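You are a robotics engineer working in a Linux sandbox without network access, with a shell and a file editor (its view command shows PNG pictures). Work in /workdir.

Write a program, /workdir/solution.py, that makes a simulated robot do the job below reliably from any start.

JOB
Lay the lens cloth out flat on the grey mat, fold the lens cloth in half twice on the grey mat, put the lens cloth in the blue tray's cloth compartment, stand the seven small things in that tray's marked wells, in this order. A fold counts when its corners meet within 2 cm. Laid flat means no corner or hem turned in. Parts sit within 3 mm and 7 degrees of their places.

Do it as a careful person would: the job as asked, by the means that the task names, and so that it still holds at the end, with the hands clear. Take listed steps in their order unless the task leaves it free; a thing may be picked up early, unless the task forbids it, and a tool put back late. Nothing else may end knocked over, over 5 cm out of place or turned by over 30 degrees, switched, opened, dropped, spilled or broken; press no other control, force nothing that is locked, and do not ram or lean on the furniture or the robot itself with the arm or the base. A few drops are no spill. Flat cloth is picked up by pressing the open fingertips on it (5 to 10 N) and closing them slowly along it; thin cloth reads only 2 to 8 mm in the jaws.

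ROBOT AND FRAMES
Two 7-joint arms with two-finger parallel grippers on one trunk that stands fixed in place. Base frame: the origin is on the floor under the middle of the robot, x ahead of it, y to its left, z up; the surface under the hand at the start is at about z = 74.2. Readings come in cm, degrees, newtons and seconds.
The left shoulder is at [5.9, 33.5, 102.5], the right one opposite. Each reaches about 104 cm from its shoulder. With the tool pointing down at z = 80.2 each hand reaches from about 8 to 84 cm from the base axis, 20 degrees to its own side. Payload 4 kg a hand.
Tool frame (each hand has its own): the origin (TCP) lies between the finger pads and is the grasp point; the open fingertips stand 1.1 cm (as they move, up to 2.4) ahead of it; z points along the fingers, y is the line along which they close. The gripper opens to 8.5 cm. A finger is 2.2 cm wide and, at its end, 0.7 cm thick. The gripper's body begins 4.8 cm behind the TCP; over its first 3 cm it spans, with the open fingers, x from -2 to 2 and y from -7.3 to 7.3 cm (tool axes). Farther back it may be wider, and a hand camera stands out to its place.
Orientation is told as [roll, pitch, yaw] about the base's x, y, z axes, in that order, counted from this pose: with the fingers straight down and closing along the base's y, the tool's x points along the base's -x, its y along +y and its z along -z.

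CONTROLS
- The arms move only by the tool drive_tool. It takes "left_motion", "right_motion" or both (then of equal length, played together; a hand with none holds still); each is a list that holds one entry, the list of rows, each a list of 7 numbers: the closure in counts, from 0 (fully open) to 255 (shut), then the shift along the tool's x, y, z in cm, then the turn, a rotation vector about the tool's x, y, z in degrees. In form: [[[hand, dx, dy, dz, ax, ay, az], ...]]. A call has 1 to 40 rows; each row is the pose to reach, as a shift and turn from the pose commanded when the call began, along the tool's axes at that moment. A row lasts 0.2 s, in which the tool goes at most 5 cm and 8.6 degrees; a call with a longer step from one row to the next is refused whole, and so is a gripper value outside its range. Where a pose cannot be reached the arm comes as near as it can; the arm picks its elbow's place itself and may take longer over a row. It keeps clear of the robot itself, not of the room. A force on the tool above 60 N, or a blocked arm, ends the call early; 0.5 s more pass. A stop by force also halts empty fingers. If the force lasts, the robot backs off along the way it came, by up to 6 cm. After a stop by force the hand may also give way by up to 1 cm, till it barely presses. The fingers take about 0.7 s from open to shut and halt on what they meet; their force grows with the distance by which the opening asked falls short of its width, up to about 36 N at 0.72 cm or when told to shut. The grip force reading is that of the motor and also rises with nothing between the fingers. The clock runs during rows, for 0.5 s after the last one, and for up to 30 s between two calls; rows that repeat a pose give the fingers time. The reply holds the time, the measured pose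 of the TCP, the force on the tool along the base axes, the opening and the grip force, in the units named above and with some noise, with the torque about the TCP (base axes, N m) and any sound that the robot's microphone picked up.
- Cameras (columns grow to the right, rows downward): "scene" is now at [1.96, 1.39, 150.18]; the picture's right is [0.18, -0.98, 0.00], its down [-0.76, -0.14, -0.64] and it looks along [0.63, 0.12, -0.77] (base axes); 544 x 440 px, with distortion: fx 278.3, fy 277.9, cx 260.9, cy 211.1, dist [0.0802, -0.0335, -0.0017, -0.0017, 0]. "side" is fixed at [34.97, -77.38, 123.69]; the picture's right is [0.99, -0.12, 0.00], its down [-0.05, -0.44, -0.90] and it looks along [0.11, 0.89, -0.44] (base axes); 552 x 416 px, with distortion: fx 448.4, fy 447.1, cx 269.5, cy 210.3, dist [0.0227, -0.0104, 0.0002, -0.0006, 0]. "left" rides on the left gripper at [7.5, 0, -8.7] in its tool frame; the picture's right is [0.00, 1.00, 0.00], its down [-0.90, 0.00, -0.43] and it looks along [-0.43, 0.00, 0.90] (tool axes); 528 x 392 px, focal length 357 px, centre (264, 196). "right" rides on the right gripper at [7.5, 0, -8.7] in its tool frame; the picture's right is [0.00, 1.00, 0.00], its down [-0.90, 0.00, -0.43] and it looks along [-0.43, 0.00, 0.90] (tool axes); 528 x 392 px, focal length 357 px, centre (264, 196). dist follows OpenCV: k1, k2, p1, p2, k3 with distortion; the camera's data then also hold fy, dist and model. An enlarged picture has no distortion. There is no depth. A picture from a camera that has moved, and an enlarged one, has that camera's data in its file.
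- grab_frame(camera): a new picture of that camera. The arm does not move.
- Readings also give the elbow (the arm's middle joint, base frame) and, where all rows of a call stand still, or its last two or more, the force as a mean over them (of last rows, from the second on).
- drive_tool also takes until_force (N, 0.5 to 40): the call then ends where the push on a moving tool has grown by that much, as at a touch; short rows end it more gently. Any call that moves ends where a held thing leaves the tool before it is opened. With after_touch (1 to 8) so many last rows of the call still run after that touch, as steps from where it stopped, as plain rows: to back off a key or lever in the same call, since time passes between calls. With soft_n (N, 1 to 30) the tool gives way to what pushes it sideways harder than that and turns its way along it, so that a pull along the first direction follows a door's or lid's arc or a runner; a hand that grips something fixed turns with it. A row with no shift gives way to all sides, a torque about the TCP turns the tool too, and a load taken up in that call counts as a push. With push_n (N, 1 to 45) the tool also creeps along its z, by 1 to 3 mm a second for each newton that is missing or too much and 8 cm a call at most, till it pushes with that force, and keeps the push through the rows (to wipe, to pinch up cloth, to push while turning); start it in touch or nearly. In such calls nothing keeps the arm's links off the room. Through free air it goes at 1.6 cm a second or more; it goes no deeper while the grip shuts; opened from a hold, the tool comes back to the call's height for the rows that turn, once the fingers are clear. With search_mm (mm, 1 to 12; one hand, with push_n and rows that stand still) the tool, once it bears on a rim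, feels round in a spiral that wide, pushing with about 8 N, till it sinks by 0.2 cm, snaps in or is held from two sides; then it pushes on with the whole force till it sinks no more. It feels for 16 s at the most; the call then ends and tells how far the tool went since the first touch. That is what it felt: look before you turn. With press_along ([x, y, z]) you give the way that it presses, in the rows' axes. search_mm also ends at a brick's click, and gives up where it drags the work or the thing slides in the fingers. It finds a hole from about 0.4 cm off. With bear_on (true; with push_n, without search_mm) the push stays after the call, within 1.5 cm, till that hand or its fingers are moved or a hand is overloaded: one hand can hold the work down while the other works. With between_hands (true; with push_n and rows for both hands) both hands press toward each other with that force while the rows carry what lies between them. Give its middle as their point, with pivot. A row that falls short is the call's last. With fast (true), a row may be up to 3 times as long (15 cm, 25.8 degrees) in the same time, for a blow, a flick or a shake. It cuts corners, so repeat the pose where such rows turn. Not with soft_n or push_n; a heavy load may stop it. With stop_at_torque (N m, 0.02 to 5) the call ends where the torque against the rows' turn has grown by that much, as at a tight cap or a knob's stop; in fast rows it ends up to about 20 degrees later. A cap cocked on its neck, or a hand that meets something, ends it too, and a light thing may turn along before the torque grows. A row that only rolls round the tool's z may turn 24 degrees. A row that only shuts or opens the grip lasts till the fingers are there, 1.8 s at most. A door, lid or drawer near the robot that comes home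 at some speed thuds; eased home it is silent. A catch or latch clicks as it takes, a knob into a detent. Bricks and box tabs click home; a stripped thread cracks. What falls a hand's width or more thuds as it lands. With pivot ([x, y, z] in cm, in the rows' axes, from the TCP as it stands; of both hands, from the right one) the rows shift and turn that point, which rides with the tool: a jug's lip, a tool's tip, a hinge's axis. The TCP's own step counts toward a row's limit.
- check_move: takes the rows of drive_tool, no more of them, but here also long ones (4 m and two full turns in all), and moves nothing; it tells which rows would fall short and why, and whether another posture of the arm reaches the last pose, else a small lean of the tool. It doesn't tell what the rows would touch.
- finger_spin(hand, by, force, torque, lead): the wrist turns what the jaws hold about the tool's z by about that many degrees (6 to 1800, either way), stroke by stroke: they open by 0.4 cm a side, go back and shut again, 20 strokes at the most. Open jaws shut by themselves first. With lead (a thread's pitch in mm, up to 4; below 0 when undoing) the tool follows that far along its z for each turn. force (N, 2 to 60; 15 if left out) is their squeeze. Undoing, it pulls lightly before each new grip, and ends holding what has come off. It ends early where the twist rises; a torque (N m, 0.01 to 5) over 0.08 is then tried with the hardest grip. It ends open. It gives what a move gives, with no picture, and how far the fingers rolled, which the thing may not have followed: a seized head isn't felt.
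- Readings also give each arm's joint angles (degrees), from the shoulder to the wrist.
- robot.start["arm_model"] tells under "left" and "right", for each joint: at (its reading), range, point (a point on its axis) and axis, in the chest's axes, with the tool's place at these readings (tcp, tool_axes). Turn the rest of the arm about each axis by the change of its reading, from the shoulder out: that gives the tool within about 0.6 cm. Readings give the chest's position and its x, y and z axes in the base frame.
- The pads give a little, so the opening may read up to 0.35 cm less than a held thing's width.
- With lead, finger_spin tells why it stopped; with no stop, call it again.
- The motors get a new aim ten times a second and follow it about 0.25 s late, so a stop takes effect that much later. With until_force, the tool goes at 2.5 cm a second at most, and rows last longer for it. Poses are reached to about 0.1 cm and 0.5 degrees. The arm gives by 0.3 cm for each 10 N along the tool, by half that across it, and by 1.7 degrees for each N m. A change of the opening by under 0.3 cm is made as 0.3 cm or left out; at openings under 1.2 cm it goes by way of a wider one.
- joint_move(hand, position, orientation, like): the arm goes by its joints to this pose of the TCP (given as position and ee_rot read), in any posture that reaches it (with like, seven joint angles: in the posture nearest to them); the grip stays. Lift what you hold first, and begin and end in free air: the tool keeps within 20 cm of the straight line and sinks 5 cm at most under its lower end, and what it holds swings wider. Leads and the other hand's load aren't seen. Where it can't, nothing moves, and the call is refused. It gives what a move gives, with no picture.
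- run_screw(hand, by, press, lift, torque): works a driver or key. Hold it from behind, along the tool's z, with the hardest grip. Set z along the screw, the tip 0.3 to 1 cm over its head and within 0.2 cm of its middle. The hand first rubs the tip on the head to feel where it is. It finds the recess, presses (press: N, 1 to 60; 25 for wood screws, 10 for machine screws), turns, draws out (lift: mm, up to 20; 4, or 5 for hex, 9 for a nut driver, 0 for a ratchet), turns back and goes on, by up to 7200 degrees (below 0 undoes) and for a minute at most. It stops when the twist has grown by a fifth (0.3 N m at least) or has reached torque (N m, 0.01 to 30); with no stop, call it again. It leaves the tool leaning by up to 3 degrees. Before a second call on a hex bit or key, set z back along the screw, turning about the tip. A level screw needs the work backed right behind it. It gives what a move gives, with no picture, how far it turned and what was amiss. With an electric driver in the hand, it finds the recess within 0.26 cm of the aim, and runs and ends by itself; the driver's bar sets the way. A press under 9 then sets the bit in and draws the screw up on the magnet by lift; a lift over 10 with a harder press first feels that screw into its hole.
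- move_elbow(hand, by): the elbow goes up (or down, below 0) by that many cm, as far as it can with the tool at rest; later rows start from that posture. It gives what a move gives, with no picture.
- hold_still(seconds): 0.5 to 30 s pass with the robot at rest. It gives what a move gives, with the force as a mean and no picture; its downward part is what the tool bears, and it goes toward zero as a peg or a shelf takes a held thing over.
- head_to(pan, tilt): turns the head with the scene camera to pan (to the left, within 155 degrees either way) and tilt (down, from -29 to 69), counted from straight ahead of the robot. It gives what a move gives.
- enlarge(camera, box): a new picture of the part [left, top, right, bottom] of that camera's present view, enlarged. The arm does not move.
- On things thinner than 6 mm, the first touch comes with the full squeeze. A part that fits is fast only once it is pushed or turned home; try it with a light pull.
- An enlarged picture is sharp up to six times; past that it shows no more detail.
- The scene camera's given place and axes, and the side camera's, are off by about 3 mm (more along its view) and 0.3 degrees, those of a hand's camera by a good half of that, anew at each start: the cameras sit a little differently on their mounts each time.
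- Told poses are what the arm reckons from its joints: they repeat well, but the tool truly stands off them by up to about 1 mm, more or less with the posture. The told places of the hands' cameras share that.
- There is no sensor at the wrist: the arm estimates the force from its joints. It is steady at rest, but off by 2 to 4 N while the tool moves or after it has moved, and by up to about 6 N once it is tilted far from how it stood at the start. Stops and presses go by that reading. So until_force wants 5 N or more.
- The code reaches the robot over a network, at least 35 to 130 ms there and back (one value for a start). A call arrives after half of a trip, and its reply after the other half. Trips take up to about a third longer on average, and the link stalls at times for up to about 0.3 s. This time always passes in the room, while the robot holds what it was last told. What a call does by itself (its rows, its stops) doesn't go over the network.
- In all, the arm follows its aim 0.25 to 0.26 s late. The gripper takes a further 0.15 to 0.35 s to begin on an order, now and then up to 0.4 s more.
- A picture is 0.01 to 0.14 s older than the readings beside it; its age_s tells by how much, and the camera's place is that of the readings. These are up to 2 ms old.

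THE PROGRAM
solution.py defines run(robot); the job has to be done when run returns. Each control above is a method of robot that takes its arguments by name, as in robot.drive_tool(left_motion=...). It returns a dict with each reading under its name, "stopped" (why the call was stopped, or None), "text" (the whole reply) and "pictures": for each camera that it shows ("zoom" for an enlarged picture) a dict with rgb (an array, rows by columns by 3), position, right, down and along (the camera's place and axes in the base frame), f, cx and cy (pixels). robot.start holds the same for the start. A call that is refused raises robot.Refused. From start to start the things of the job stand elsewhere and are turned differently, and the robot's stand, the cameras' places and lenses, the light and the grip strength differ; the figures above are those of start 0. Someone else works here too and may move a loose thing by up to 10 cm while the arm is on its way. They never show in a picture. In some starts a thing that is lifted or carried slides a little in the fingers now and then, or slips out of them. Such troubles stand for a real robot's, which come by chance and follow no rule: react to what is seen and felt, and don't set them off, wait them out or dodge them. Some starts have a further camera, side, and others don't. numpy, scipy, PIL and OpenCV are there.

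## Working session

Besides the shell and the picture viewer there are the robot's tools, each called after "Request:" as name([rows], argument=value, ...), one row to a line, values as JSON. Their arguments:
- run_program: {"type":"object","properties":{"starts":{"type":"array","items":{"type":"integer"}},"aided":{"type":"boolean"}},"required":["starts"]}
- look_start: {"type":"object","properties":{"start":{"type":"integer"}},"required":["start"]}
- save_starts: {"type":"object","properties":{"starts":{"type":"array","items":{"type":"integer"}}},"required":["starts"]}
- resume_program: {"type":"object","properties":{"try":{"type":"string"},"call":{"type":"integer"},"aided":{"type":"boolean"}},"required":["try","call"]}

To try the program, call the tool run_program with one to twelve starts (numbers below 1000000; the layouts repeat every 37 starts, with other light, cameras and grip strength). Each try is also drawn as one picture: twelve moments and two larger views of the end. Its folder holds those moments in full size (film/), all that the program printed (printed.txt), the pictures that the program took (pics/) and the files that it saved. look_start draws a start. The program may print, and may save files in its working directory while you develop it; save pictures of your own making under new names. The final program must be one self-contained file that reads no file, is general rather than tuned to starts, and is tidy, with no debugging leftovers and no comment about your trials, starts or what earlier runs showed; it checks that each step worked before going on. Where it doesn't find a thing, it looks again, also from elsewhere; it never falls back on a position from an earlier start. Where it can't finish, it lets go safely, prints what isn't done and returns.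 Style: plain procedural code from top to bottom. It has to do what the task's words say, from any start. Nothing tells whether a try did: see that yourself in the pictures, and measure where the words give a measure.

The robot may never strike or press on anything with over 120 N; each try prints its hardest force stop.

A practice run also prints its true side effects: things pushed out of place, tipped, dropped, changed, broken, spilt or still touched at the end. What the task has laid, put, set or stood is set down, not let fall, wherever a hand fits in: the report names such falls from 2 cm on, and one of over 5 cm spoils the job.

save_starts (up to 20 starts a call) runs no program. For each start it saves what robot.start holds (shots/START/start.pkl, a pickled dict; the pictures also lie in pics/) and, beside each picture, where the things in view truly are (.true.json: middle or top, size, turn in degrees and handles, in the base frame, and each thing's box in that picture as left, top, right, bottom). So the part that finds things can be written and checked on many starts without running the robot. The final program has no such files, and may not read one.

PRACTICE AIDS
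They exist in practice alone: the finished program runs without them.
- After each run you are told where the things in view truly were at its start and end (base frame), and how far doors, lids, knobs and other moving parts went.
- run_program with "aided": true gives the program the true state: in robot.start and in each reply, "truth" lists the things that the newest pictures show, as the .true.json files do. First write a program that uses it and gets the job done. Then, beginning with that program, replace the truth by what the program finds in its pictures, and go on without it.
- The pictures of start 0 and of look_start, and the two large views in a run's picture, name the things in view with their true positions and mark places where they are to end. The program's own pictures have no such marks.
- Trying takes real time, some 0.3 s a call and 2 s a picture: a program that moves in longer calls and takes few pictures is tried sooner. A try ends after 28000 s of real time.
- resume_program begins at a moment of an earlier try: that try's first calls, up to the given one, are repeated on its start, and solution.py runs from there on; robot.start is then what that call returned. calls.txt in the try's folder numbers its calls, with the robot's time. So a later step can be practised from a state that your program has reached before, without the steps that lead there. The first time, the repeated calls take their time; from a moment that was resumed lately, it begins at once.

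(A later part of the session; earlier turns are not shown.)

```bash
cd /workdir; cat dev/base.py dev/cam.py dev/bench.py
```

```text
import itertools
import math
import re

import cv2
import numpy as np
from scipy import ndimage, optimize
from scipy.spatial.transform import Rotation as Rot

HANDS = ("left", "right")
CAMERAS = ("left", "right", "scene")
OTHER = {"left": "right", "right": "left"}
SIDE = {"left": 1, "right": -1}
SHOULDER = {"left": np.array([6.0, 33.0, 102.5]), "right": np.array([6.0, -33.0, 102.5])}
UPPER_ARM, FOREARM, WRIST_TO_TCP = 42.08, 31.43, 30.95
ARM_SPAN = (25.0, 71.0)
WRIST_SWING = 160.0
FULL_OPENING = 8.53
TABLE_TOP = 74.0
MAT_TOP = 74.2
MAT_HALF = 19.0
WHITE_OVER_MAT = np.array([2.22, 2.14, 1.99])
CLOTH_SIDE = 30.0
CELL = 0.2
PINCH_OPENING = 5.5
UP = np.array([0.0, 0.0, 1.0])
S = {}


# ---------------------------------------------------------------- geometry

def vec(*parts):
    return np.concatenate([np.ravel(p) for p in parts]).astype(float)


def norm(v):
    return float(np.linalg.norm(v))


def unit(v):
    return np.asarray(v, float) / (norm(v) + 1e-12)


def heading(v):
    return math.degrees(math.atan2(v[1], v[0]))


def toward(degrees):
    return vec(math.cos(math.radians(degrees)), math.sin(math.radians(degrees)))


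def left_of(v):
    return vec(-v[1], v[0])


def wrap(degrees, period=360.0):
    return (degrees + period / 2) % period - period / 2


def tool_axes(yaw, lean=(0.0, 0.0)):
    """Tool axes for a yaw and a lean (a level vector in degrees: where the fingers point)."""
    tilt = Rot.from_rotvec([lean[1], -lean[0], 0.0], degrees=True)
    return (tilt * Rot.from_euler("z", yaw, degrees=True)).as_matrix() @ np.diag([-1.0, 1.0, -1.0])


def angle_between(a, b):
    return math.degrees(math.acos(np.clip((np.trace(a.T @ b) - 1) / 2, -1, 1)))


# ---------------------------------------------------------------- arms

def note(reply):
    S["now"] = reply
    return reply


def pos(hand):
    return vec(S["now"][hand + "_position"])


def axes(hand):
    return Rot.from_euler("xyz", S["now"][hand + "_ee_rot"], degrees=True).as_matrix() @ tool_axes(0)


def width(hand):
    return S["now"][hand + "_grip_width"]


def bearing(hand, p):
    return heading(p[:2] - SHOULDER[hand][:2])


def attitude(hand):
    """Present yaw (unwound as the wrist joint stands) and lean."""
    R = axes(hand)
    lean = unit(R[:2, 2]) * math.degrees(math.acos(np.clip(-R[2, 2], -1, 1)))
    yaw = heading(-(tool_axes(0) @ tool_axes(0, lean).T @ R)[:, 0])
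    wrist = S["now"][hand + "_joint angles"][6]
    expected = bearing(hand, pos(hand)) - 180 + (wrist if hand == "right" else -wrist)
    return expected + wrap(yaw - expected), lean


def wrist_yaw(hand, p, yaw):
    """The same yaw, unwound into the wrist's range at p."""
    middle = bearing(hand, p) - 180
    return middle + wrap(yaw - middle)


def swing(hand, p, yaw):
    """How far the wrist is turned from the middle of its range."""
    return yaw - bearing(hand, p) + 180


def wrist_place(p, lean):
    a = math.radians(norm(lean))
    return p - WRIST_TO_TCP * vec(math.sin(a) * unit(lean), -math.cos(a))


def arm_points(hand, p, lean):
    """Points along the forearm and the hand, with the elbow up."""
    wrist = wrist_place(p, lean_to_reach(hand, p, lean))
    out, span = unit(wrist - SHOULDER[hand]), norm(wrist - SHOULDER[hand])
    along = (UPPER_ARM ** 2 - FOREARM ** 2 + span ** 2) / (2 * span)
    elbow = SHOULDER[hand] + along * out + math.sqrt(max(UPPER_ARM ** 2 - along ** 2, 0)) * unit(UP - out[2] * out)
    return np.r_[np.linspace(elbow, wrist, 8), np.linspace(wrist, 0.75 * p + 0.25 * wrist, 8)]


def arms_apart(plans):
    """The least distance between the two arms' middle lines at their planned places on the bench."""
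    a, b = (arm_points(h, vec(plans[h]["xy"], 76.5), plans[h]["lean"]) for h in HANDS)
    return np.linalg.norm(a[:, None] - b, axis=-1).min()


def overreach(hand, p, lean):
    """By how much the wrist would be too far from the shoulder (above 0) or too near it (below 0)."""
    span = norm(wrist_place(p, lean) - SHOULDER[hand])
    return span - np.clip(span, *ARM_SPAN)


def lean_to_reach(hand, p, lean=(0.0, 0.0)):
    """The lean, with as much more of it to or from the shoulder as the arm needs to get to p."""
    lean = vec(lean)
    sign = np.sign(overreach(hand, p, lean))
    if not sign:
        return lean
    out, least, most = sign * toward(bearing(hand, p)), 0.0, max(80 - norm(lean), 1.0)
    for _ in range(11):
        more = (least + most) / 2
        least, most = (more, most) if sign * overreach(hand, p, lean + more * out) > 0 else (least, more)
    return lean + most * out


def counts(opening):
    return float(np.clip(255 * (1 - opening / FULL_OPENING), 0, 255))


def play(paths, **options):
    """Plays rows given per hand as (position, axes, opening) in the base frame."""
    first, total = 0, len(next(iter(paths.values())))
    while first < total:
        gap = max(max(norm(path[first][0] - pos(h)) / 4.7, angle_between(path[first][1], axes(h)) / 8.2)
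                  for h, path in paths.items())
        lead = min(int(gap), 20)
        motions = {}
        for hand, path in paths.items():
            p0, R0 = pos(hand), axes(hand)
            rows = [vec(counts(g), R0.T @ (p - p0), Rot.from_matrix(R0.T @ R).as_rotvec(degrees=True))
                    for p, R, g in path[first:first + 40 - lead]]
            rows = [vec(rows[0][0], rows[0][1:] * (k + 1) / (lead + 1)) for k in range(lead)] + rows
            motions[hand + "_motion"] = [[row.tolist() for row in rows]]
            S["opening"][hand] = FULL_OPENING * (1 - rows[-1][0] / 255)
        stopped = note(S["robot"].drive_tool(**motions, **options))["stopped"] or ""
        if stopped and "left the tool" not in stopped:
            return stopped
        row = re.search(r"row (\d+)", stopped)
        first += max(int(row.group(1)) - lead, 1) if row else 40 - lead
    return None


def move(routes, step=4.5, turn=7.8, rest=0, **options):
    """Moves hands together through waypoints: dicts with any of p, yaw, lean, opening, step."""
    at = {h: dict(zip(("yaw", "lean"), attitude(h)), p=pos(h), opening=S["opening"][h]) for h in routes}
    paths = {h: [] for h in routes}

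    def between(h, a, b, t):
        p = a["p"] + t * (b["p"] - a["p"])
        lean = lean_to_reach(h, p, a["lean"] + t * (b["lean"] - a["lean"]))
        return p, tool_axes(a["yaw"] + t * (b["yaw"] - a["yaw"]), lean), b["opening"]

    for ways in zip(*routes.values()):
        to = {h: {**at[h], "step": step, **way} for h, way in zip(routes, ways)}
        ts = np.linspace(0, 1, 41)
        effort = np.zeros(40)
        for h in routes:
            to[h]["p"], to[h]["lean"] = vec(to[h]["p"]), vec(to[h]["lean"])
            poses = [between(h, at[h], to[h], t) for t in ts]
            effort = np.maximum(effort, [max(norm(b[0] - a[0]) / to[h]["step"], angle_between(a[1], b[1]) / turn, 1e-6)
                                         for a, b in zip(poses, poses[1:])])
        done = vec(0, np.cumsum(effort))
        for t in np.interp(np.linspace(0, done[-1], math.ceil(done[-1]) + 1)[1:], done, ts):
            for h in routes:
                paths[h].append(between(h, at[h], to[h], t))
        at = to
    return play({h: path + [path[-1]] * rest for h, path in paths.items()}, **options)


def go(hand, *ways, **options):
    return move({hand: ways}, **options)


def begin(robot):
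    S.update(robot=robot, now=robot.start, opening={h: FULL_OPENING for h in HANDS},
             mount=np.zeros(6), white={camera: 200.0 for camera in CAMERAS}, loose=[], stowed=[])


def settle_posture(hand, p, yaw):
    """Goes by the joints to an upright, elbow-up posture."""
    side = 1 if hand == "right" else -1
    b = bearing(hand, p)
    like = [side * b, 20, 0, 85, 0, 75, side * wrap(yaw - b + 180)]
    note(S["robot"].joint_move(hand=hand, position=p.tolist(), orientation=[0, 0, wrap(yaw)], like=like))


def tip_ahead(opening):
    """How far the fingertips stand ahead of the TCP."""
    return 2.4 - 5.7 * (0.9945 - math.sqrt(1 - (opening / 11.4 - 0.1045) ** 2))


def gripper_gap(p, R, opening, balls):
    """The least gap between the gripper at a pose and balls given as rows of x, y, z, radius."""
    if not len(balls):
        return 99.0
    half = opening / 2
    boxes = np.array([[-1.1, 1.1, half + 0.8, -2.0, 2.4], [-1.9, 1.9, min(half + 3.2, 7.3), -4.8, -1.5],
                      [-2.0, 2.0, 7.3, -7.8, -4.8], [-4.5, 4.5, 4.5, -35.0, -7.8], [0.0, 9.2, 2.5, -11.0, -7.0]])
    x, y, z = ((balls[:, :3] - p) @ R).T[:, :, None]
    outside = np.maximum([np.maximum(boxes[:, 0] - x, x - boxes[:, 1]), abs(y) - boxes[:, 2],
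                          np.maximum(boxes[:, 3] - z, z - boxes[:, 4])], 0)
    return float((np.linalg.norm(outside, axis=0) - balls[:, 3:]).min())


# ---------------------------------------------------------------- cameras

def lens(pic):
    K = np.array([[pic["f"], 0, pic["cx"]], [0, pic.get("fy", pic["f"]), pic["cy"]], [0, 0, 1.0]])
    return K, np.asarray(pic.get("dist", np.zeros(5)), float)


def frame_of(pic):
    return np.array([pic["right"], pic["down"], pic["along"]], float)


def project(pic, points):
    """Pixel places (column, row) of points in the base frame."""
    q = (np.asarray(points, float) - pic["position"]) @ frame_of(pic).T
    depth = np.maximum(q[..., 2], 1e-3)
    x, y = q[..., 0] / depth, q[..., 1] / depth
    K, (k1, k2, p1, p2, k3) = lens(pic)
    r2 = np.minimum(x * x + y * y, 2.0)
    radial = 1 + r2 * (k1 + r2 * (k2 + r2 * k3))
    x, y = x * radial + 2 * p1 * x * y + p2 * (r2 + 2 * x * x), y * radial + p1 * (r2 + 2 * y * y) + 2 * p2 * x * y
    return np.stack([K[0, 0] * x + K[0, 2] - 0.5, K[1, 1] * y + K[1, 2] - 0.5], -1)


def rays(pic, pixels):
    pixels = np.asarray(pixels, float)
    flat = cv2.undistortPoints(pixels.reshape(-1, 1, 2) + 0.5, *lens(pic)).reshape(-1, 2)
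    d = np.c_[flat, np.ones(len(flat))] @ frame_of(pic)
    return (d / np.linalg.norm(d, axis=1, keepdims=True)).reshape(pixels.shape[:-1] + (3,))


def on_level(pic, pixels, z):
    """Where the pixels' rays meet the height z."""
    d = rays(pic, pixels)
    return (pic["position"] + d * (z - pic["position"][2]) / np.minimum(d[..., 2:], -1e-3))[..., :2]


def level_grid(centre, half, z, cell):
    """Points of a level square, laid out as seen from above with x up and y to the left."""
    steps = np.arange(half, -half - cell / 2, -cell)
    x, y = np.meshgrid(centre[0] + steps, centre[1] + steps, indexing="ij")
    return np.stack([x, y, np.full_like(x, z)], -1)


def sample(pic, image, points, outside=0):
    uv = project(pic, points).astype(np.float32)
    return cv2.remap(image, uv[..., 0], uv[..., 1], cv2.INTER_LINEAR, borderValue=outside)


def remounted(pic, mount):
    """The picture with its camera shifted (cm) and turned (degrees) along the camera's own axes."""
    frame = frame_of(pic)
    right, down, along = Rot.from_rotvec(mount[3:], degrees=True).as_matrix().T @ frame
    return {**pic, "position": pic["position"] + mount[:3] @ frame, "right": right, "down": down, "along": along}


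def corrected(pic, camera):
    """The picture with its camera's true place and with "tone": its colours as shares of the table's white."""
    tone = (pic["rgb"] / S["white"][camera]).astype(np.float32)
    return {**remounted(pic, S["mount"] * (camera == "scene")), "tone": tone}


def photo(camera):
    return corrected(S["robot"].grab_frame(camera=camera)["pictures"][camera], camera)


def zoom(camera, pic, points):
    """An enlarged picture that holds the given points; pic is the camera's present whole view."""
    size = vec(pic["rgb"].shape[1::-1])
    uv = project(pic, np.reshape(points, (-1, 3)))
    half = min(max(np.ptp(uv, axis=0) / size), 1.0) * size / 2
    middle = np.clip((uv.min(0) + uv.max(0)) / 2, half, size - half)
    reply = S["robot"].enlarge(camera=camera, box=vec(middle - half, middle + half).tolist())
    return corrected(reply["pictures"]["zoom"], camera)


def pinkness(pic):
    r, g, b = np.moveaxis(cv2.GaussianBlur(pic["tone"], (0, 0), 0.8), -1, 0)
    return np.minimum((r - g) / 0.34, (b - g) / 0.11) / (r + 0.05)


def largest(mask):
    """The largest connected part of a mask, without its specks."""
    labels, count = ndimage.label(ndimage.binary_opening(mask, np.ones((2, 2))))
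    return labels == 1 + np.argmax(np.bincount(labels.ravel(), minlength=2)[1:])


# ---------------------------------------------------------------- the bench

def on_bench(x, y):
    """Base place of a point given from the mat's middle: x away from the robot, y to its left."""
    return S["mat"] + x * toward(S["yaw"]) + y * toward(S["yaw"] + 90)


def from_bench(p):
    d = np.asarray(p)[..., :2] - S["mat"]
    return np.stack([d @ toward(S["yaw"]), d @ toward(S["yaw"] + 90)], -1)


def rough_mat(pic):
    """Middle and turn of the dark square within a light border, or None."""
    grid = level_grid((50, -15), 80, MAT_TOP, 0.5)
    rgb = sample(pic, pic["rgb"], grid).astype(np.float32)
    white = np.percentile(rgb.min(-1), 95)
    light = (rgb.min(-1) > 0.65 * white).astype(np.float32)
    grey = ((rgb.max(-1) < 0.6 * white) & (rgb.min(-1) > 0.6 * rgb.max(-1))).astype(np.float32)
    offsets = level_grid((0, 0), 31, 0, 0.5)[..., :2]
    best = (0.0, None, None)
    for yaw in range(-45, 45, 3):
        out = np.maximum(abs(offsets @ toward(yaw)), abs(offsets @ toward(yaw + 90))) - MAT_HALF
        inside, border = (out < -0.5).astype(np.float32), ((out > 0.5) & (out < 2.5)).astype(np.float32)
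        score = cv2.filter2D(grey, -1, inside / inside.sum()) * cv2.filter2D(light, -1, border / border.sum())
        if score.max() > best[0]:
            best = (score.max(), grid[np.unravel_index(score.argmax(), score.shape)][:2], yaw)
    return best[1:] if best[0] > 0.4 else None


def mat_edges(pic, middle, yaw, span):
    """Points on the mat's edges in a picture, with each one's side (0 to 3)."""
    light = pic["rgb"].astype(np.float32).min(-1)
    across = np.linspace(-span, span, 61)
    points, sides = [], []
    for side in range(4):
        out = toward(yaw + 90 * side)
        for along in np.arange(-18, 18.1, 0.5):
            line = middle + along * left_of(out) + (MAT_HALF + across[:, None]) * out
            profile = sample(pic, light, np.c_[line, np.full(61, MAT_TOP)][None], np.nan)[0]
            dark, bright = profile[:6].mean(), profile[-6:].mean()
            if bright > 1.8 * dark and np.ptp(profile) < 1.25 * (bright - dark):
                share = np.clip((profile - dark) / (bright - dark), 0, 1).mean()
                points.append(middle + along * left_of(out) + (MAT_HALF + span * (1 - 2 * share)) * out)
                sides.append(side)
    return np.reshape(points, (-1, 2)), np.array(sides)


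def edge_misses(points, sides, middle, yaw):
    turn = np.radians(yaw + 90 * sides)
    return ((points - middle) * np.c_[np.cos(turn), np.sin(turn)]).sum(1) - MAT_HALF


def fit_mat(pic, middle, yaw):
    for span in (2.0, 1.0):
        points, sides = mat_edges(pic, middle, yaw, span)
        if len(points) < 80:
            return None
        fit = optimize.least_squares(lambda v: edge_misses(points, sides, v[:2], v[2]), vec(middle, yaw),
                                     loss="soft_l1", f_scale=0.1).x
        middle, yaw = fit[:2], fit[2]
    return middle, yaw


def within_reach(hand, xy, nearest, farthest):
    d = xy - SHOULDER[hand][:2]
    return SHOULDER[hand][:2] + unit(d) * np.clip(norm(d), nearest, farthest)


def parking(hand):
    aside = np.clip(40 - SIDE[hand] * S["mat"][1], 48, 60) if len(S["hands"]) > 1 else 48
    return vec(within_reach(hand, on_bench(0, aside * SIDE[hand]), 36, 56), 108)


def park(*hands):
    """Takes hands up and out of the scene camera's view of the work."""
    routes = {}
    for h in hands or S["hands"]:
        p = parking(h)
        routes[h] = [dict(p=vec(pos(h)[:2], max(pos(h)[2], 96))),
                     dict(p=p, yaw=bearing(h, p) - 180 + 60 * SIDE[h], lean=(0, 0))]
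    if move(routes):
        for h in 2 * list(routes):
            go(h, dict(p=vec(within_reach(h, pos(h)[:2], 30, norm(pos(h) - SHOULDER[h]) - 12), pos(h)[2] + 4)))
            go(h, routes[h][1])


def turn_head(xy):
    d = vec(xy) - photo("scene")["position"][:2]
    note(S["robot"].head_to(pan=heading(d), tilt=min(math.degrees(math.atan2(76, norm(d))), 68)))
    S["scene"] = photo("scene")


def hand_view(hand, target, height, yaw):
    """A picture of the target from the hand's camera, that high above it."""
    p = vec(target[:2] + (7.5 - 0.27 * height) * toward(yaw), target[2] + height - 8.7)
    go(hand, dict(p=p, yaw=wrist_yaw(hand, p, yaw), lean=(0, 0), opening=FULL_OPENING), rest=2)
    return photo(hand)


def find_bench():
    """Finds the mat, clears the view and corrects the scene camera on the mat's edges."""
    for aim in (None, (50, 0), (40, -40), (40, 40)):
        if aim:
            turn_head(aim)
        found = rough_mat(photo("scene"))
        if found:
            break
    else:
        return False
    S["mat"], turn = found
    S["yaw"] = heading(S["mat"]) + wrap(turn - heading(S["mat"]), 90)
    S["hands"] = [h for h in HANDS if norm(S["mat"] - SHOULDER[h][:2]) < 88]
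    for h in S["hands"]:
        settle_posture(h, parking(h), bearing(h, parking(h)) - 180 + 60 * SIDE[h])
    turn_head(on_bench(0, 8))
    found = rough_mat(S["scene"])
    found = found and fit_mat(S["scene"], *found)
    if not found:
        return False
    S["mat"], S["yaw"] = found[0], S["yaw"] + wrap(found[1] - S["yaw"], 90)
    views = [("scene", zoom("scene", S["scene"], level_grid(S["mat"], 23, MAT_TOP, 23)))]
    for h in S["hands"]:
        corner = min((on_bench(x, 15 * SIDE[h]) for x in (-15, 15)),
                     key=lambda c: abs(norm(c - SHOULDER[h][:2]) - 46))
        go(h, dict(p=vec(corner, 102)))
        views += [(h, hand_view(h, vec(corner, MAT_TOP), 34, bearing(h, corner) + turn)) for turn in (90, -90)]
        park(h)
    calibrate(views)
    S["scene"] = photo("scene")
    return True


def calibrate(views):
    """Notes each camera's white, and fits the mat's pose and the scene camera's mount to the mat's edges."""
    for camera, pic in views:
        tones = sample(pic, pic["rgb"].astype(np.float32), level_grid(S["mat"], 17, MAT_TOP, 0.5), (np.nan,) * 3)
        S["white"][camera] = np.nanmedian(tones, axis=(0, 1)) * WHITE_OVER_MAT
    for span in (2.0, 0.8):
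        seen = []
        for camera, pic in views:
            fixed = remounted(pic, S["mount"] * (camera == "scene"))
            points, sides = mat_edges(fixed, S["mat"], S["yaw"], span)
            if len(points):
                seen.append((camera == "scene", pic, project(fixed, np.c_[points, [MAT_TOP] * len(points)]), sides))

        def misses(v):
            return vec(*[edge_misses(on_level(remounted(pic, v[3:] * free), uv, MAT_TOP), sides, v[:2], v[2])
                         for free, pic, uv, sides in seen], v[3:])

        fit = optimize.least_squares(misses, vec(S["mat"], S["yaw"], S["mount"]), loss="soft_l1", f_scale=0.3).x
        S.update(mat=fit[:2], yaw=fit[2], mount=fit[3:])
```

```bash
cd /workdir; cat dev/cloth.py
```

```text
# ---------------------------------------------------------------- the cloth: seeing it

def see_cloth():
    """The cloth from above: a mask, its points, its outline and its share of the open size; None if unseen."""
    park()
    for aim in ((0, 8), (0, 40), (0, -30), (0, 8)):
        S["scene"] = photo("scene")
        grid = level_grid(on_bench(5, 0), 65, MAT_TOP, 0.5)
        mask = largest(sample(S["scene"], pinkness(S["scene"]), grid) > 0.5)
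        if mask.sum() > 200:
            break
        turn_head(on_bench(*aim))
    else:
        return None
    low, high = grid[mask].min(0), grid[mask].max(0)
    grid = level_grid((low + high) / 2, max(high - low) / 2 + 4, MAT_TOP + 0.2, CELL)
    pic = zoom("scene", S["scene"], [vec(x, y, MAT_TOP) for x in (low[0] - 3, high[0] + 3)
                                     for y in (low[1] - 3, high[1] + 3)])
    mask = ndimage.binary_fill_holes(largest(sample(pic, pinkness(pic), grid) > 0.5))
    edge = max(cv2.findContours(mask.astype(np.uint8), cv2.RETR_EXTERNAL, cv2.CHAIN_APPROX_NONE)[0], key=len)[:, 0]
    points = grid[mask][:, :2]
    inner = ndimage.binary_erosion(mask, iterations=2).astype(np.float32)
    light = np.log(sample(pic, pic["tone"].sum(-1), grid) + 0.02)
    light = cv2.GaussianBlur(light * inner, (0, 0), 1.5) / (cv2.GaussianBlur(inner, (0, 0), 1.5) + 1e-6)
    relief = 100 * np.maximum(np.hypot(*np.gradient(light)) / CELL * inner - 0.05, 0)
    return dict(pic=pic, mask=mask, grid=grid, points=points, outline=grid[edge[:, 1], edge[:, 0], :2],
                relief=relief[mask], middle=points.mean(0), share=len(points) * CELL ** 2 / CLOTH_SIDE ** 2)


def cloth_tips(cloth):
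    """Tips of the outline: their place, the direction into the cloth, their angle and how creased they look."""
    outline, points, tips = cloth["outline"], cloth["points"], []
    near = [points[np.linalg.norm(points - p, axis=1) < 4.5] for p in outline]
    angles = np.array([len(n) for n in near]) * CELL ** 2 / (math.pi * 4.5 ** 2) * 360
    for k in np.argsort(angles):
        if angles[k] < 140 and all(norm(outline[k] - t["p"]) > 6 for t in tips):
            creased = cloth["relief"][np.linalg.norm(points - outline[k], axis=1) < 8].mean()
            tips.append(dict(p=outline[k], inward=unit(near[k].mean(0) - outline[k]), angle=angles[k], creased=creased))
    return tips


def frame_round(cloth):
    """The corners of the least rectangle round the cloth, keyed by their signs along the bench's x and y."""
    corners = cv2.boxPoints(cv2.minAreaRect(cloth["outline"].astype(np.float32))).astype(float)
    local = from_bench(corners)
    local -= local.mean(0)
    first = np.argmax(local.sum(1))
    order = np.argsort([(heading(q) - heading(local[first]) + 1) % 360 for q in local])
    return dict(zip(((1, 1), (-1, 1), (-1, -1), (1, -1)), corners[order]))


def corner_gaps(cloth):
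    return {k: np.linalg.norm(cloth["outline"] - c, axis=1).min() for k, c in frame_round(cloth).items()}


def frame_size(cloth):
    c = frame_round(cloth)
    return vec(norm(c[1, 1] - c[-1, 1]), norm(c[1, 1] - c[1, -1]))


def side_middle(frame, side):
    return np.mean([c for k, c in frame.items() if np.dot(k, side) > 0], axis=0)


def side_flaws(cloth, side):
    """How creased the cloth looks along one side, and how much is missing at that side's corners."""
    frame = frame_round(cloth)
    middle = side_middle(frame, side)
    strip = (middle - cloth["points"]) @ unit(middle - cloth["middle"]) < 6
    return cloth["relief"][strip].mean() + sum(gap for k, gap in corner_gaps(cloth).items() if np.dot(k, side) > 0)


def is_flat(cloth):
    return cloth["share"] > 0.945 and min(frame_size(cloth)) > 29.1 and max(corner_gaps(cloth).values()) < 1.3


# ---------------------------------------------------------------- the cloth: handling it

def press_height(opening, lean):
    """The TCP's height when the fingertips rest on the cloth."""
    a = math.radians(norm(lean))
    return MAT_TOP + 0.13 + tip_ahead(opening) * math.cos(a) + 1.0 * math.sin(a)


def corner_pose(spot, lean, opening):
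    """The TCP's place when the lower corners of the leaning fingertips touch the cloth at spot."""
    a = math.radians(norm(lean))
    return vec(spot + (1.05 * math.cos(a) - tip_ahead(opening) * math.sin(a)) * unit(lean), press_height(opening, lean))


def plan_pinch(hand, xy, closing, partner=None, turn=0.0, aside=0.0):
    """A pose to pinch at xy, closing near the given heading, with the wrist tilted aside from the partner hand."""
    p, plans = vec(xy, 76.5), []
    for off in (0, 15, -15, 30, -30, 45, -45, 60, -60, 75, -75, 90):
        for flip in (0, 180):
            yaw = wrist_yaw(hand, p, closing + off - 90 + flip)
            wanted = aside and aside * toward(yaw) @ unit(partner - xy)
            leans = [a * toward(yaw) for a in sorted(range(-40, 41, 2), key=lambda a: abs(a - wanted))]
            lean = next((a for a in leans if not overreach(hand, p + 2 * UP, a)), None)
            if lean is None or abs(swing(hand, p, yaw)) > WRIST_SWING:
                continue
            cost = abs(off) + 1.5 * norm(lean - wanted * toward(yaw)) + aside + max(abs(swing(hand, p, yaw + turn)) - 135, 0)
            cost += 200 * max(1 - gripper_gap(p, tool_axes(yaw, lean), PINCH_OPENING, obstacles()), 0)
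            cost += 100 * max(-21.3 - from_bench(xy)[0], 0)
            if partner is not None and toward(yaw) @ unit(partner - xy) < -0.3:
                cost += 30 + 10 * max(27 - norm(partner - xy), 0)
            plans.append(dict(xy=xy, yaw=yaw, lean=lean, cost=cost))
    return min(plans, key=lambda plan: plan["cost"], default=dict(cost=1e4))


def hover(plans, opening):
    """Brings the hands from above to just over their planned places."""
    move({h: [dict(p=vec(pos(h)[:2], max(pos(h)[2], 92))),
              dict(p=vec(plan["xy"], 92), yaw=plan["yaw"], lean=plan["lean"], opening=opening)]
          for h, plan in plans.items()})
    move({h: [dict(p=vec(plan["xy"], 78.5), lean=plan["lean"])] for h, plan in plans.items()}, rest=1)


def pinch(plans, opening=PINCH_OPENING):
    """Presses the open fingertips on the cloth, shuts them and lifts a little; tells which hands hold it."""
    hover(plans, opening)
    move({h: [dict(p=vec(plan["xy"], press_height(opening, plan["lean"]) + 0.1), step=1)] for h, plan in plans.items()})
    play({h: [(pos(h), axes(h), g) for g in (opening,) * 4 + (0,)] for h in plans}, push_n=8)
    move({h: [dict(p=pos(h) + 3 * UP, step=1.5)] for h in plans}, rest=2)
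    return holding(plans)


def holding(hands):
    return [h for h in hands if width(h) > 0.06]


def let_go(hands):
    """Lowers the hands to the mat, opens them and lifts them clear."""
    move({h: [dict(p=vec(pos(h)[:2], 77.5), step=2)] for h in hands})
    move({h: [dict(opening=4)] for h in hands}, rest=3)
    move({h: [dict(p=pos(h) + 10 * UP, step=3)] for h in hands})


def easy_yaw(hand, p, yaw):
    """The nearest yaw that the wrist can keep at p."""
    turned = swing(hand, p, yaw)
    return yaw - turned + np.clip(turned, -WRIST_SWING, WRIST_SWING)


def lay(ends, way, path):
    """Lays the hanging cloth down along way; path holds (distance short of each hand's end, height) pairs."""
    def stop(h, back, z):
        p = vec(ends[h] - back * way, z)
        return dict(p=p, step=2.5, lean=(0, 0), yaw=easy_yaw(h, p, attitude(h)[0]))

    move({h: [stop(h, *path[0])] for h in ends}, rest=3)
    move({h: [stop(h, *point) for point in path[1:]] for h in ends})
    let_go(ends)


def lay_with_one(hand):
    """Lifts the cloth right off the bench with one hand and draws it out slantwise over the mat."""
    here = from_bench(pos(hand))
    stops = [vec(on_bench(here[0] + 2, here[1] - 4 * np.sign(here[1])), 88), vec(on_bench(0.7 * here[0], 0), 106)]
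    go(hand, *[dict(p=p, step=3, lean=(0, 0), yaw=easy_yaw(hand, p, attitude(hand)[0])) for p in stops])
    way = toward(S["yaw"] + 50)
    lay({hand: S["mat"] + 17 * way}, way, ((42, 118), (40, 110), (31, 99), (19, 88), (8, 80), (0, 77.5)))
    return -way


def lay_with_two(plans, turn, way, end):
    """Lifts the cloth by two pinches, swings them square to the bench, stretches it and lays it down."""
    middle, line = (pos("left") + pos("right"))[:2] / 2, (pos("left") - pos("right"))[:2]
    span, across = norm(line) - 1, toward(S["yaw"] + 90)
    routes = {h: [] for h in HANDS}
    for t in np.linspace(0, 1, 6):
        for h in HANDS:
            xy = middle + t * (S["mat"] - middle) + SIDE[h] * span / 2 * toward(heading(line) + t * turn)
            p = vec(xy, 97 + 11 * min(2 * t, 1))
            routes[h].append(dict(p=p, step=3, lean=(0, 0), yaw=easy_yaw(h, p, plans[h]["yaw"] + t * turn)))
    move(routes, rest=2)
    if len(holding(HANDS)) == 2:
        move({h: [dict(p=vec(S["mat"] + SIDE[h] * min(span + 12, 35) / 2 * across, 108), step=0.5)] for h in HANDS},
             until_force=5)
        span = norm(pos("left") - pos("right")) - 0.6
    ends = {h: on_bench(way * end, SIDE[h] * min(span, 32) / 2) for h in HANDS}
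    lay(ends, way * toward(S["yaw"]), ((38, 105), (36, 100), (27, 92), (16, 84), (7, 79), (0, 77.5)))
    return -way * toward(S["yaw"])


def plan_press(hand, xy, partner, shift):
    """A pose to press shut fingertips on the cloth at xy and to draw them along by shift."""
    places = [vec(xy, 76.7), vec(xy + shift, 76.7)]

    def cost(yaw):
        gap = min(gripper_gap(p, tool_axes(yaw, lean_to_reach(hand, p)), 0, obstacles()) for p in places)
        turned = max(abs(swing(hand, p, yaw)) for p in places)
        return abs(wrap(yaw - heading(partner - xy))) + 200 * max(1 - gap, 0) + 9 * max(turned - 150, 0)

    yaw = min((wrist_yaw(hand, places[0], heading(partner - xy) + off) for off in range(-90, 91, 30)), key=cost)
    lean = max((lean_to_reach(hand, p + 2 * UP) for p in places), key=norm)
    return dict(xy=xy - 2.4 * np.radians(lean), yaw=yaw, lean=lean, shift=shift, cost=cost(yaw) + 2 * norm(lean))


def drag(spots, shifts):
    """Presses both hands' shut fingertips on the cloth and draws it along the mat."""
    options = [{h: plan_press(h, spots[k], spots[1 - k], shifts[k]) for k, h in enumerate(pair)}
               for pair in (HANDS, HANDS[::-1])]
    plans = min(options, key=lambda plans: sum(p["cost"] for p in plans.values()) + 30 * max(21 - arms_apart(plans), 0))
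    hover(plans, 0)
    for h in HANDS:
        go(h, dict(p=pos(h) - 4 * UP, step=0.5), until_force=5)
    move({h: [dict(p=pos(h) - 0.1 * UP), dict(p=pos(h) + vec(plan["shift"], -0.1), step=1)] for h, plan in plans.items()})
    move({h: [dict(p=pos(h) + 10 * UP)] for h in HANDS})


def drag_side(cloth, side, least):
    """Draws one side (a sign along the bench's x or y) outward to its place on the mat, and by least at any rate."""
    frame = frame_round(cloth)
    keys = [k for k in frame if np.dot(k, side) > 0]
    spots = [spot_inside(cloth, frame[k], 1.2) for k in keys]
    out = np.mean([from_bench(frame[k]) @ side for k in keys])
    reach = min(max(CLOTH_SIDE / 2, out + least), MAT_HALF + (2 if side[0] else 1))
    goals = [on_bench(*(reach * vec(side) + (CLOTH_SIDE / 2 + 0.2) * (vec(k) - side))) for k in keys]
    shifts = [goal - frame[k] for k, goal in zip(keys, goals)]
    line = unit(spots[0] - spots[1])
    sideways = (shifts[0] + shifts[1]) / 2 @ line
    drag(spots, [s - (sideways - np.clip(sideways, -0.3 * least, 0.3 * least)) * line for s in shifts])


def spot_inside(cloth, corner, margin):
    """The point nearest to corner that lies that far inside the outline."""
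    inner = cloth["grid"][ndimage.distance_transform_edt(cloth["mask"]) * CELL > margin][:, :2]
    return inner[np.argmin(np.linalg.norm(inner - corner, axis=1))]


# ---------------------------------------------------------------- the cloth: laying it out flat

def plan_two(cloth, trailing, attempt):
    """The best two tips to take, one of them on the side that trailed: the ends of a hem if one shows."""
    pairs, options = list(itertools.permutations(cloth_tips(cloth), 2)), []
    last = (cloth["outline"] @ trailing).max()
    widest = max(pairs, key=lambda pair: norm(pair[0]["p"] - pair[1]["p"]), default=())
    diagonal = [t["p"] for t in widest if norm(widest[0]["p"] - widest[1]["p"]) > 34]
    for a, b in pairs:
        line = a["p"] - b["p"]
        length, turn = norm(line), wrap(S["yaw"] + 90 - heading(line))
        behind = sorted(last - t["p"] @ trailing for t in (a, b))
        if length < 20 or abs(turn) > 105 or behind[0] > (5 if cloth["share"] < 0.6 else 40):
            continue
        body = left_of(unit(line)) * np.sign((cloth["middle"] - a["p"]) @ left_of(line))
        hem = ((cloth["outline"] - a["p"]) @ body).min() > (-5 if diagonal else -3.3) and length < 33.5
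        grips = {}
        for h, tip in (("left", a), ("right", b)):
            xy = tip["p"] + (3.1, 3.7, 2.7)[attempt % 3] * tip["inward"]
            closing = heading(body) + (0, 0, 90)[attempt % 3] + (0 if hem else 45)
            apex = all(norm(tip["p"] - p) > 9 for p in diagonal) if diagonal else last - tip["p"] @ trailing < 5
            if hem and apex and (0.36 if diagonal else 0.42) < cloth["share"] < 0.58 and tip["angle"] > 68 and length > 23.5:
                xy, closing = xy + 5 * tip["inward"], heading(tip["inward"]) + 90
            elif hem and cloth["share"] > 0.6 and (length < 27.5 or tip["creased"] > 4):
                xy = xy + 2 * body
            grips[h] = (xy, closing)
        for aside in (0, 20):
            plans = {h: plan_pinch(h, *grips[h], grips[OTHER[h]][0], turn, aside) for h in HANDS}
            cost = sum(plan["cost"] for plan in plans.values()) / 8
            if cost < 30 and arms_apart(plans) > 16.5 and norm(grips["left"][0] - grips["right"][0]) > 14:
                cost += sum(t["angle"] / 25 + min(t["creased"], 12) / 3 for t in (a, b)) + abs(turn) / 20
                cost += behind[0] / 2 + behind[1] / 4 + (1.5 * abs(length - 30) - 25 if hem else abs(length - 33))
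                way = -1 if hem and toward(heading(body) + turn) @ toward(S["yaw"]) > 0 else 1
                end = 17 if hem else np.clip(60 - norm(S["mat"]), 4, 12)
                options.append(dict(plans=plans, turn=turn, way=way, end=end, cost=cost))
                break
    return min(options, key=lambda option: option["cost"], default=None)


def plan_one(cloth, pull, attempt):
    """A hand and a pinch near the end of the cloth that lies farthest along pull."""
    options = []
    for tip in cloth_tips(cloth):
        for inset in (3.2, 4.5, 6.5):
            xy = tip["p"] + (inset + attempt % 3 * 0.6) * tip["inward"]
            for h in S["hands"]:
                plan = plan_pinch(h, xy, heading(tip["inward"]) + (45, -45, 90)[attempt % 3])
                cost = plan["cost"] / 8 + inset - (tip["p"] - cloth["middle"]) @ pull + tip["angle"] / 20
                options.append((cost + norm(xy - SHOULDER[h][:2]) / 10, h, plan))
    return min(options, key=lambda option: option[0])[1:]


def is_in_place(cloth):
    frame = frame_round(cloth)
    turn = wrap(heading(frame[1, 1] - frame[-1, 1]) - S["yaw"])
    return abs(turn) < 6 and abs(from_bench(np.array(list(frame.values())))).max() < MAT_HALF - 0.8


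def smooth_out(cloth, trailing):
    """Draws a nearly open cloth away from its flawed sides, which rolls out what is tucked under them."""
    tried, ahead = [], trailing @ toward(S["yaw"])
    for _ in range(8):
        short, off = CLOTH_SIDE - 0.3 - frame_size(cloth), from_bench(cloth["middle"])
        if is_flat(cloth) and is_in_place(cloth):
            break
        options = []
        for side in ((1, 0), (-1, 0), (0, 1), (0, -1)):
            missing, flaws = max(np.abs(side) @ short, 0), side_flaws(cloth, -vec(side))
            if is_flat(cloth):
                options.append((-off @ side, side, 1.0))
            elif side not in tried and (missing > 0.5 or max(corner_gaps(cloth).values()) > 1.3 and flaws > 2.5):
                if missing < 2 or flaws > 2.5 or side[0] * ahead > 0 or side[1]:
                    options.append((2 * missing + min(flaws, 6) / 2 + 2 * side[0] * ahead, side, 2 * missing + 3))
        if not options:
            break
        _, side, length = max(options)
        before = cloth["share"]
        drag_side(cloth, vec(side), length)
        cloth = see_cloth()
        if cloth is None or cloth["share"] < 0.68:
            break
        tried, ahead = [side] + (tried if cloth["share"] < before + 0.015 else []), ahead * (not side[0])
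    return cloth


def lay_flat(trailing):
    """Works the cloth open until it lies flat and square on the mat; gives its last view, or None."""
    best, attempt, missed = 0.0, 0, False
    for _ in range(24):
        cloth = see_cloth()
        if cloth and cloth["share"] > 0.68 and max(frame_size(cloth)) < 33 and not missed:
            cloth = smooth_out(cloth, trailing)
        if cloth is None or is_flat(cloth) and is_in_place(cloth):
            return cloth
        attempt, best = (0, cloth["share"]) if cloth["share"] > best + 0.02 else (attempt + 1, best)
        on_mat = abs(from_bench(cloth["middle"])[1]) < 15
        two = on_mat and plan_two(cloth, trailing, attempt)
        pull = trailing if on_mat else unit(S["mat"] - cloth["middle"])
        plans = two["plans"] if two else dict([plan_one(cloth, pull, attempt)])
        missed = len(pinch(plans)) < len(plans)
        if missed:
            let_go(plans)
        else:
            trailing = lay_with_two(plans, two["turn"], two["way"], two["end"]) if two else lay_with_one(*plans)
    return None
```

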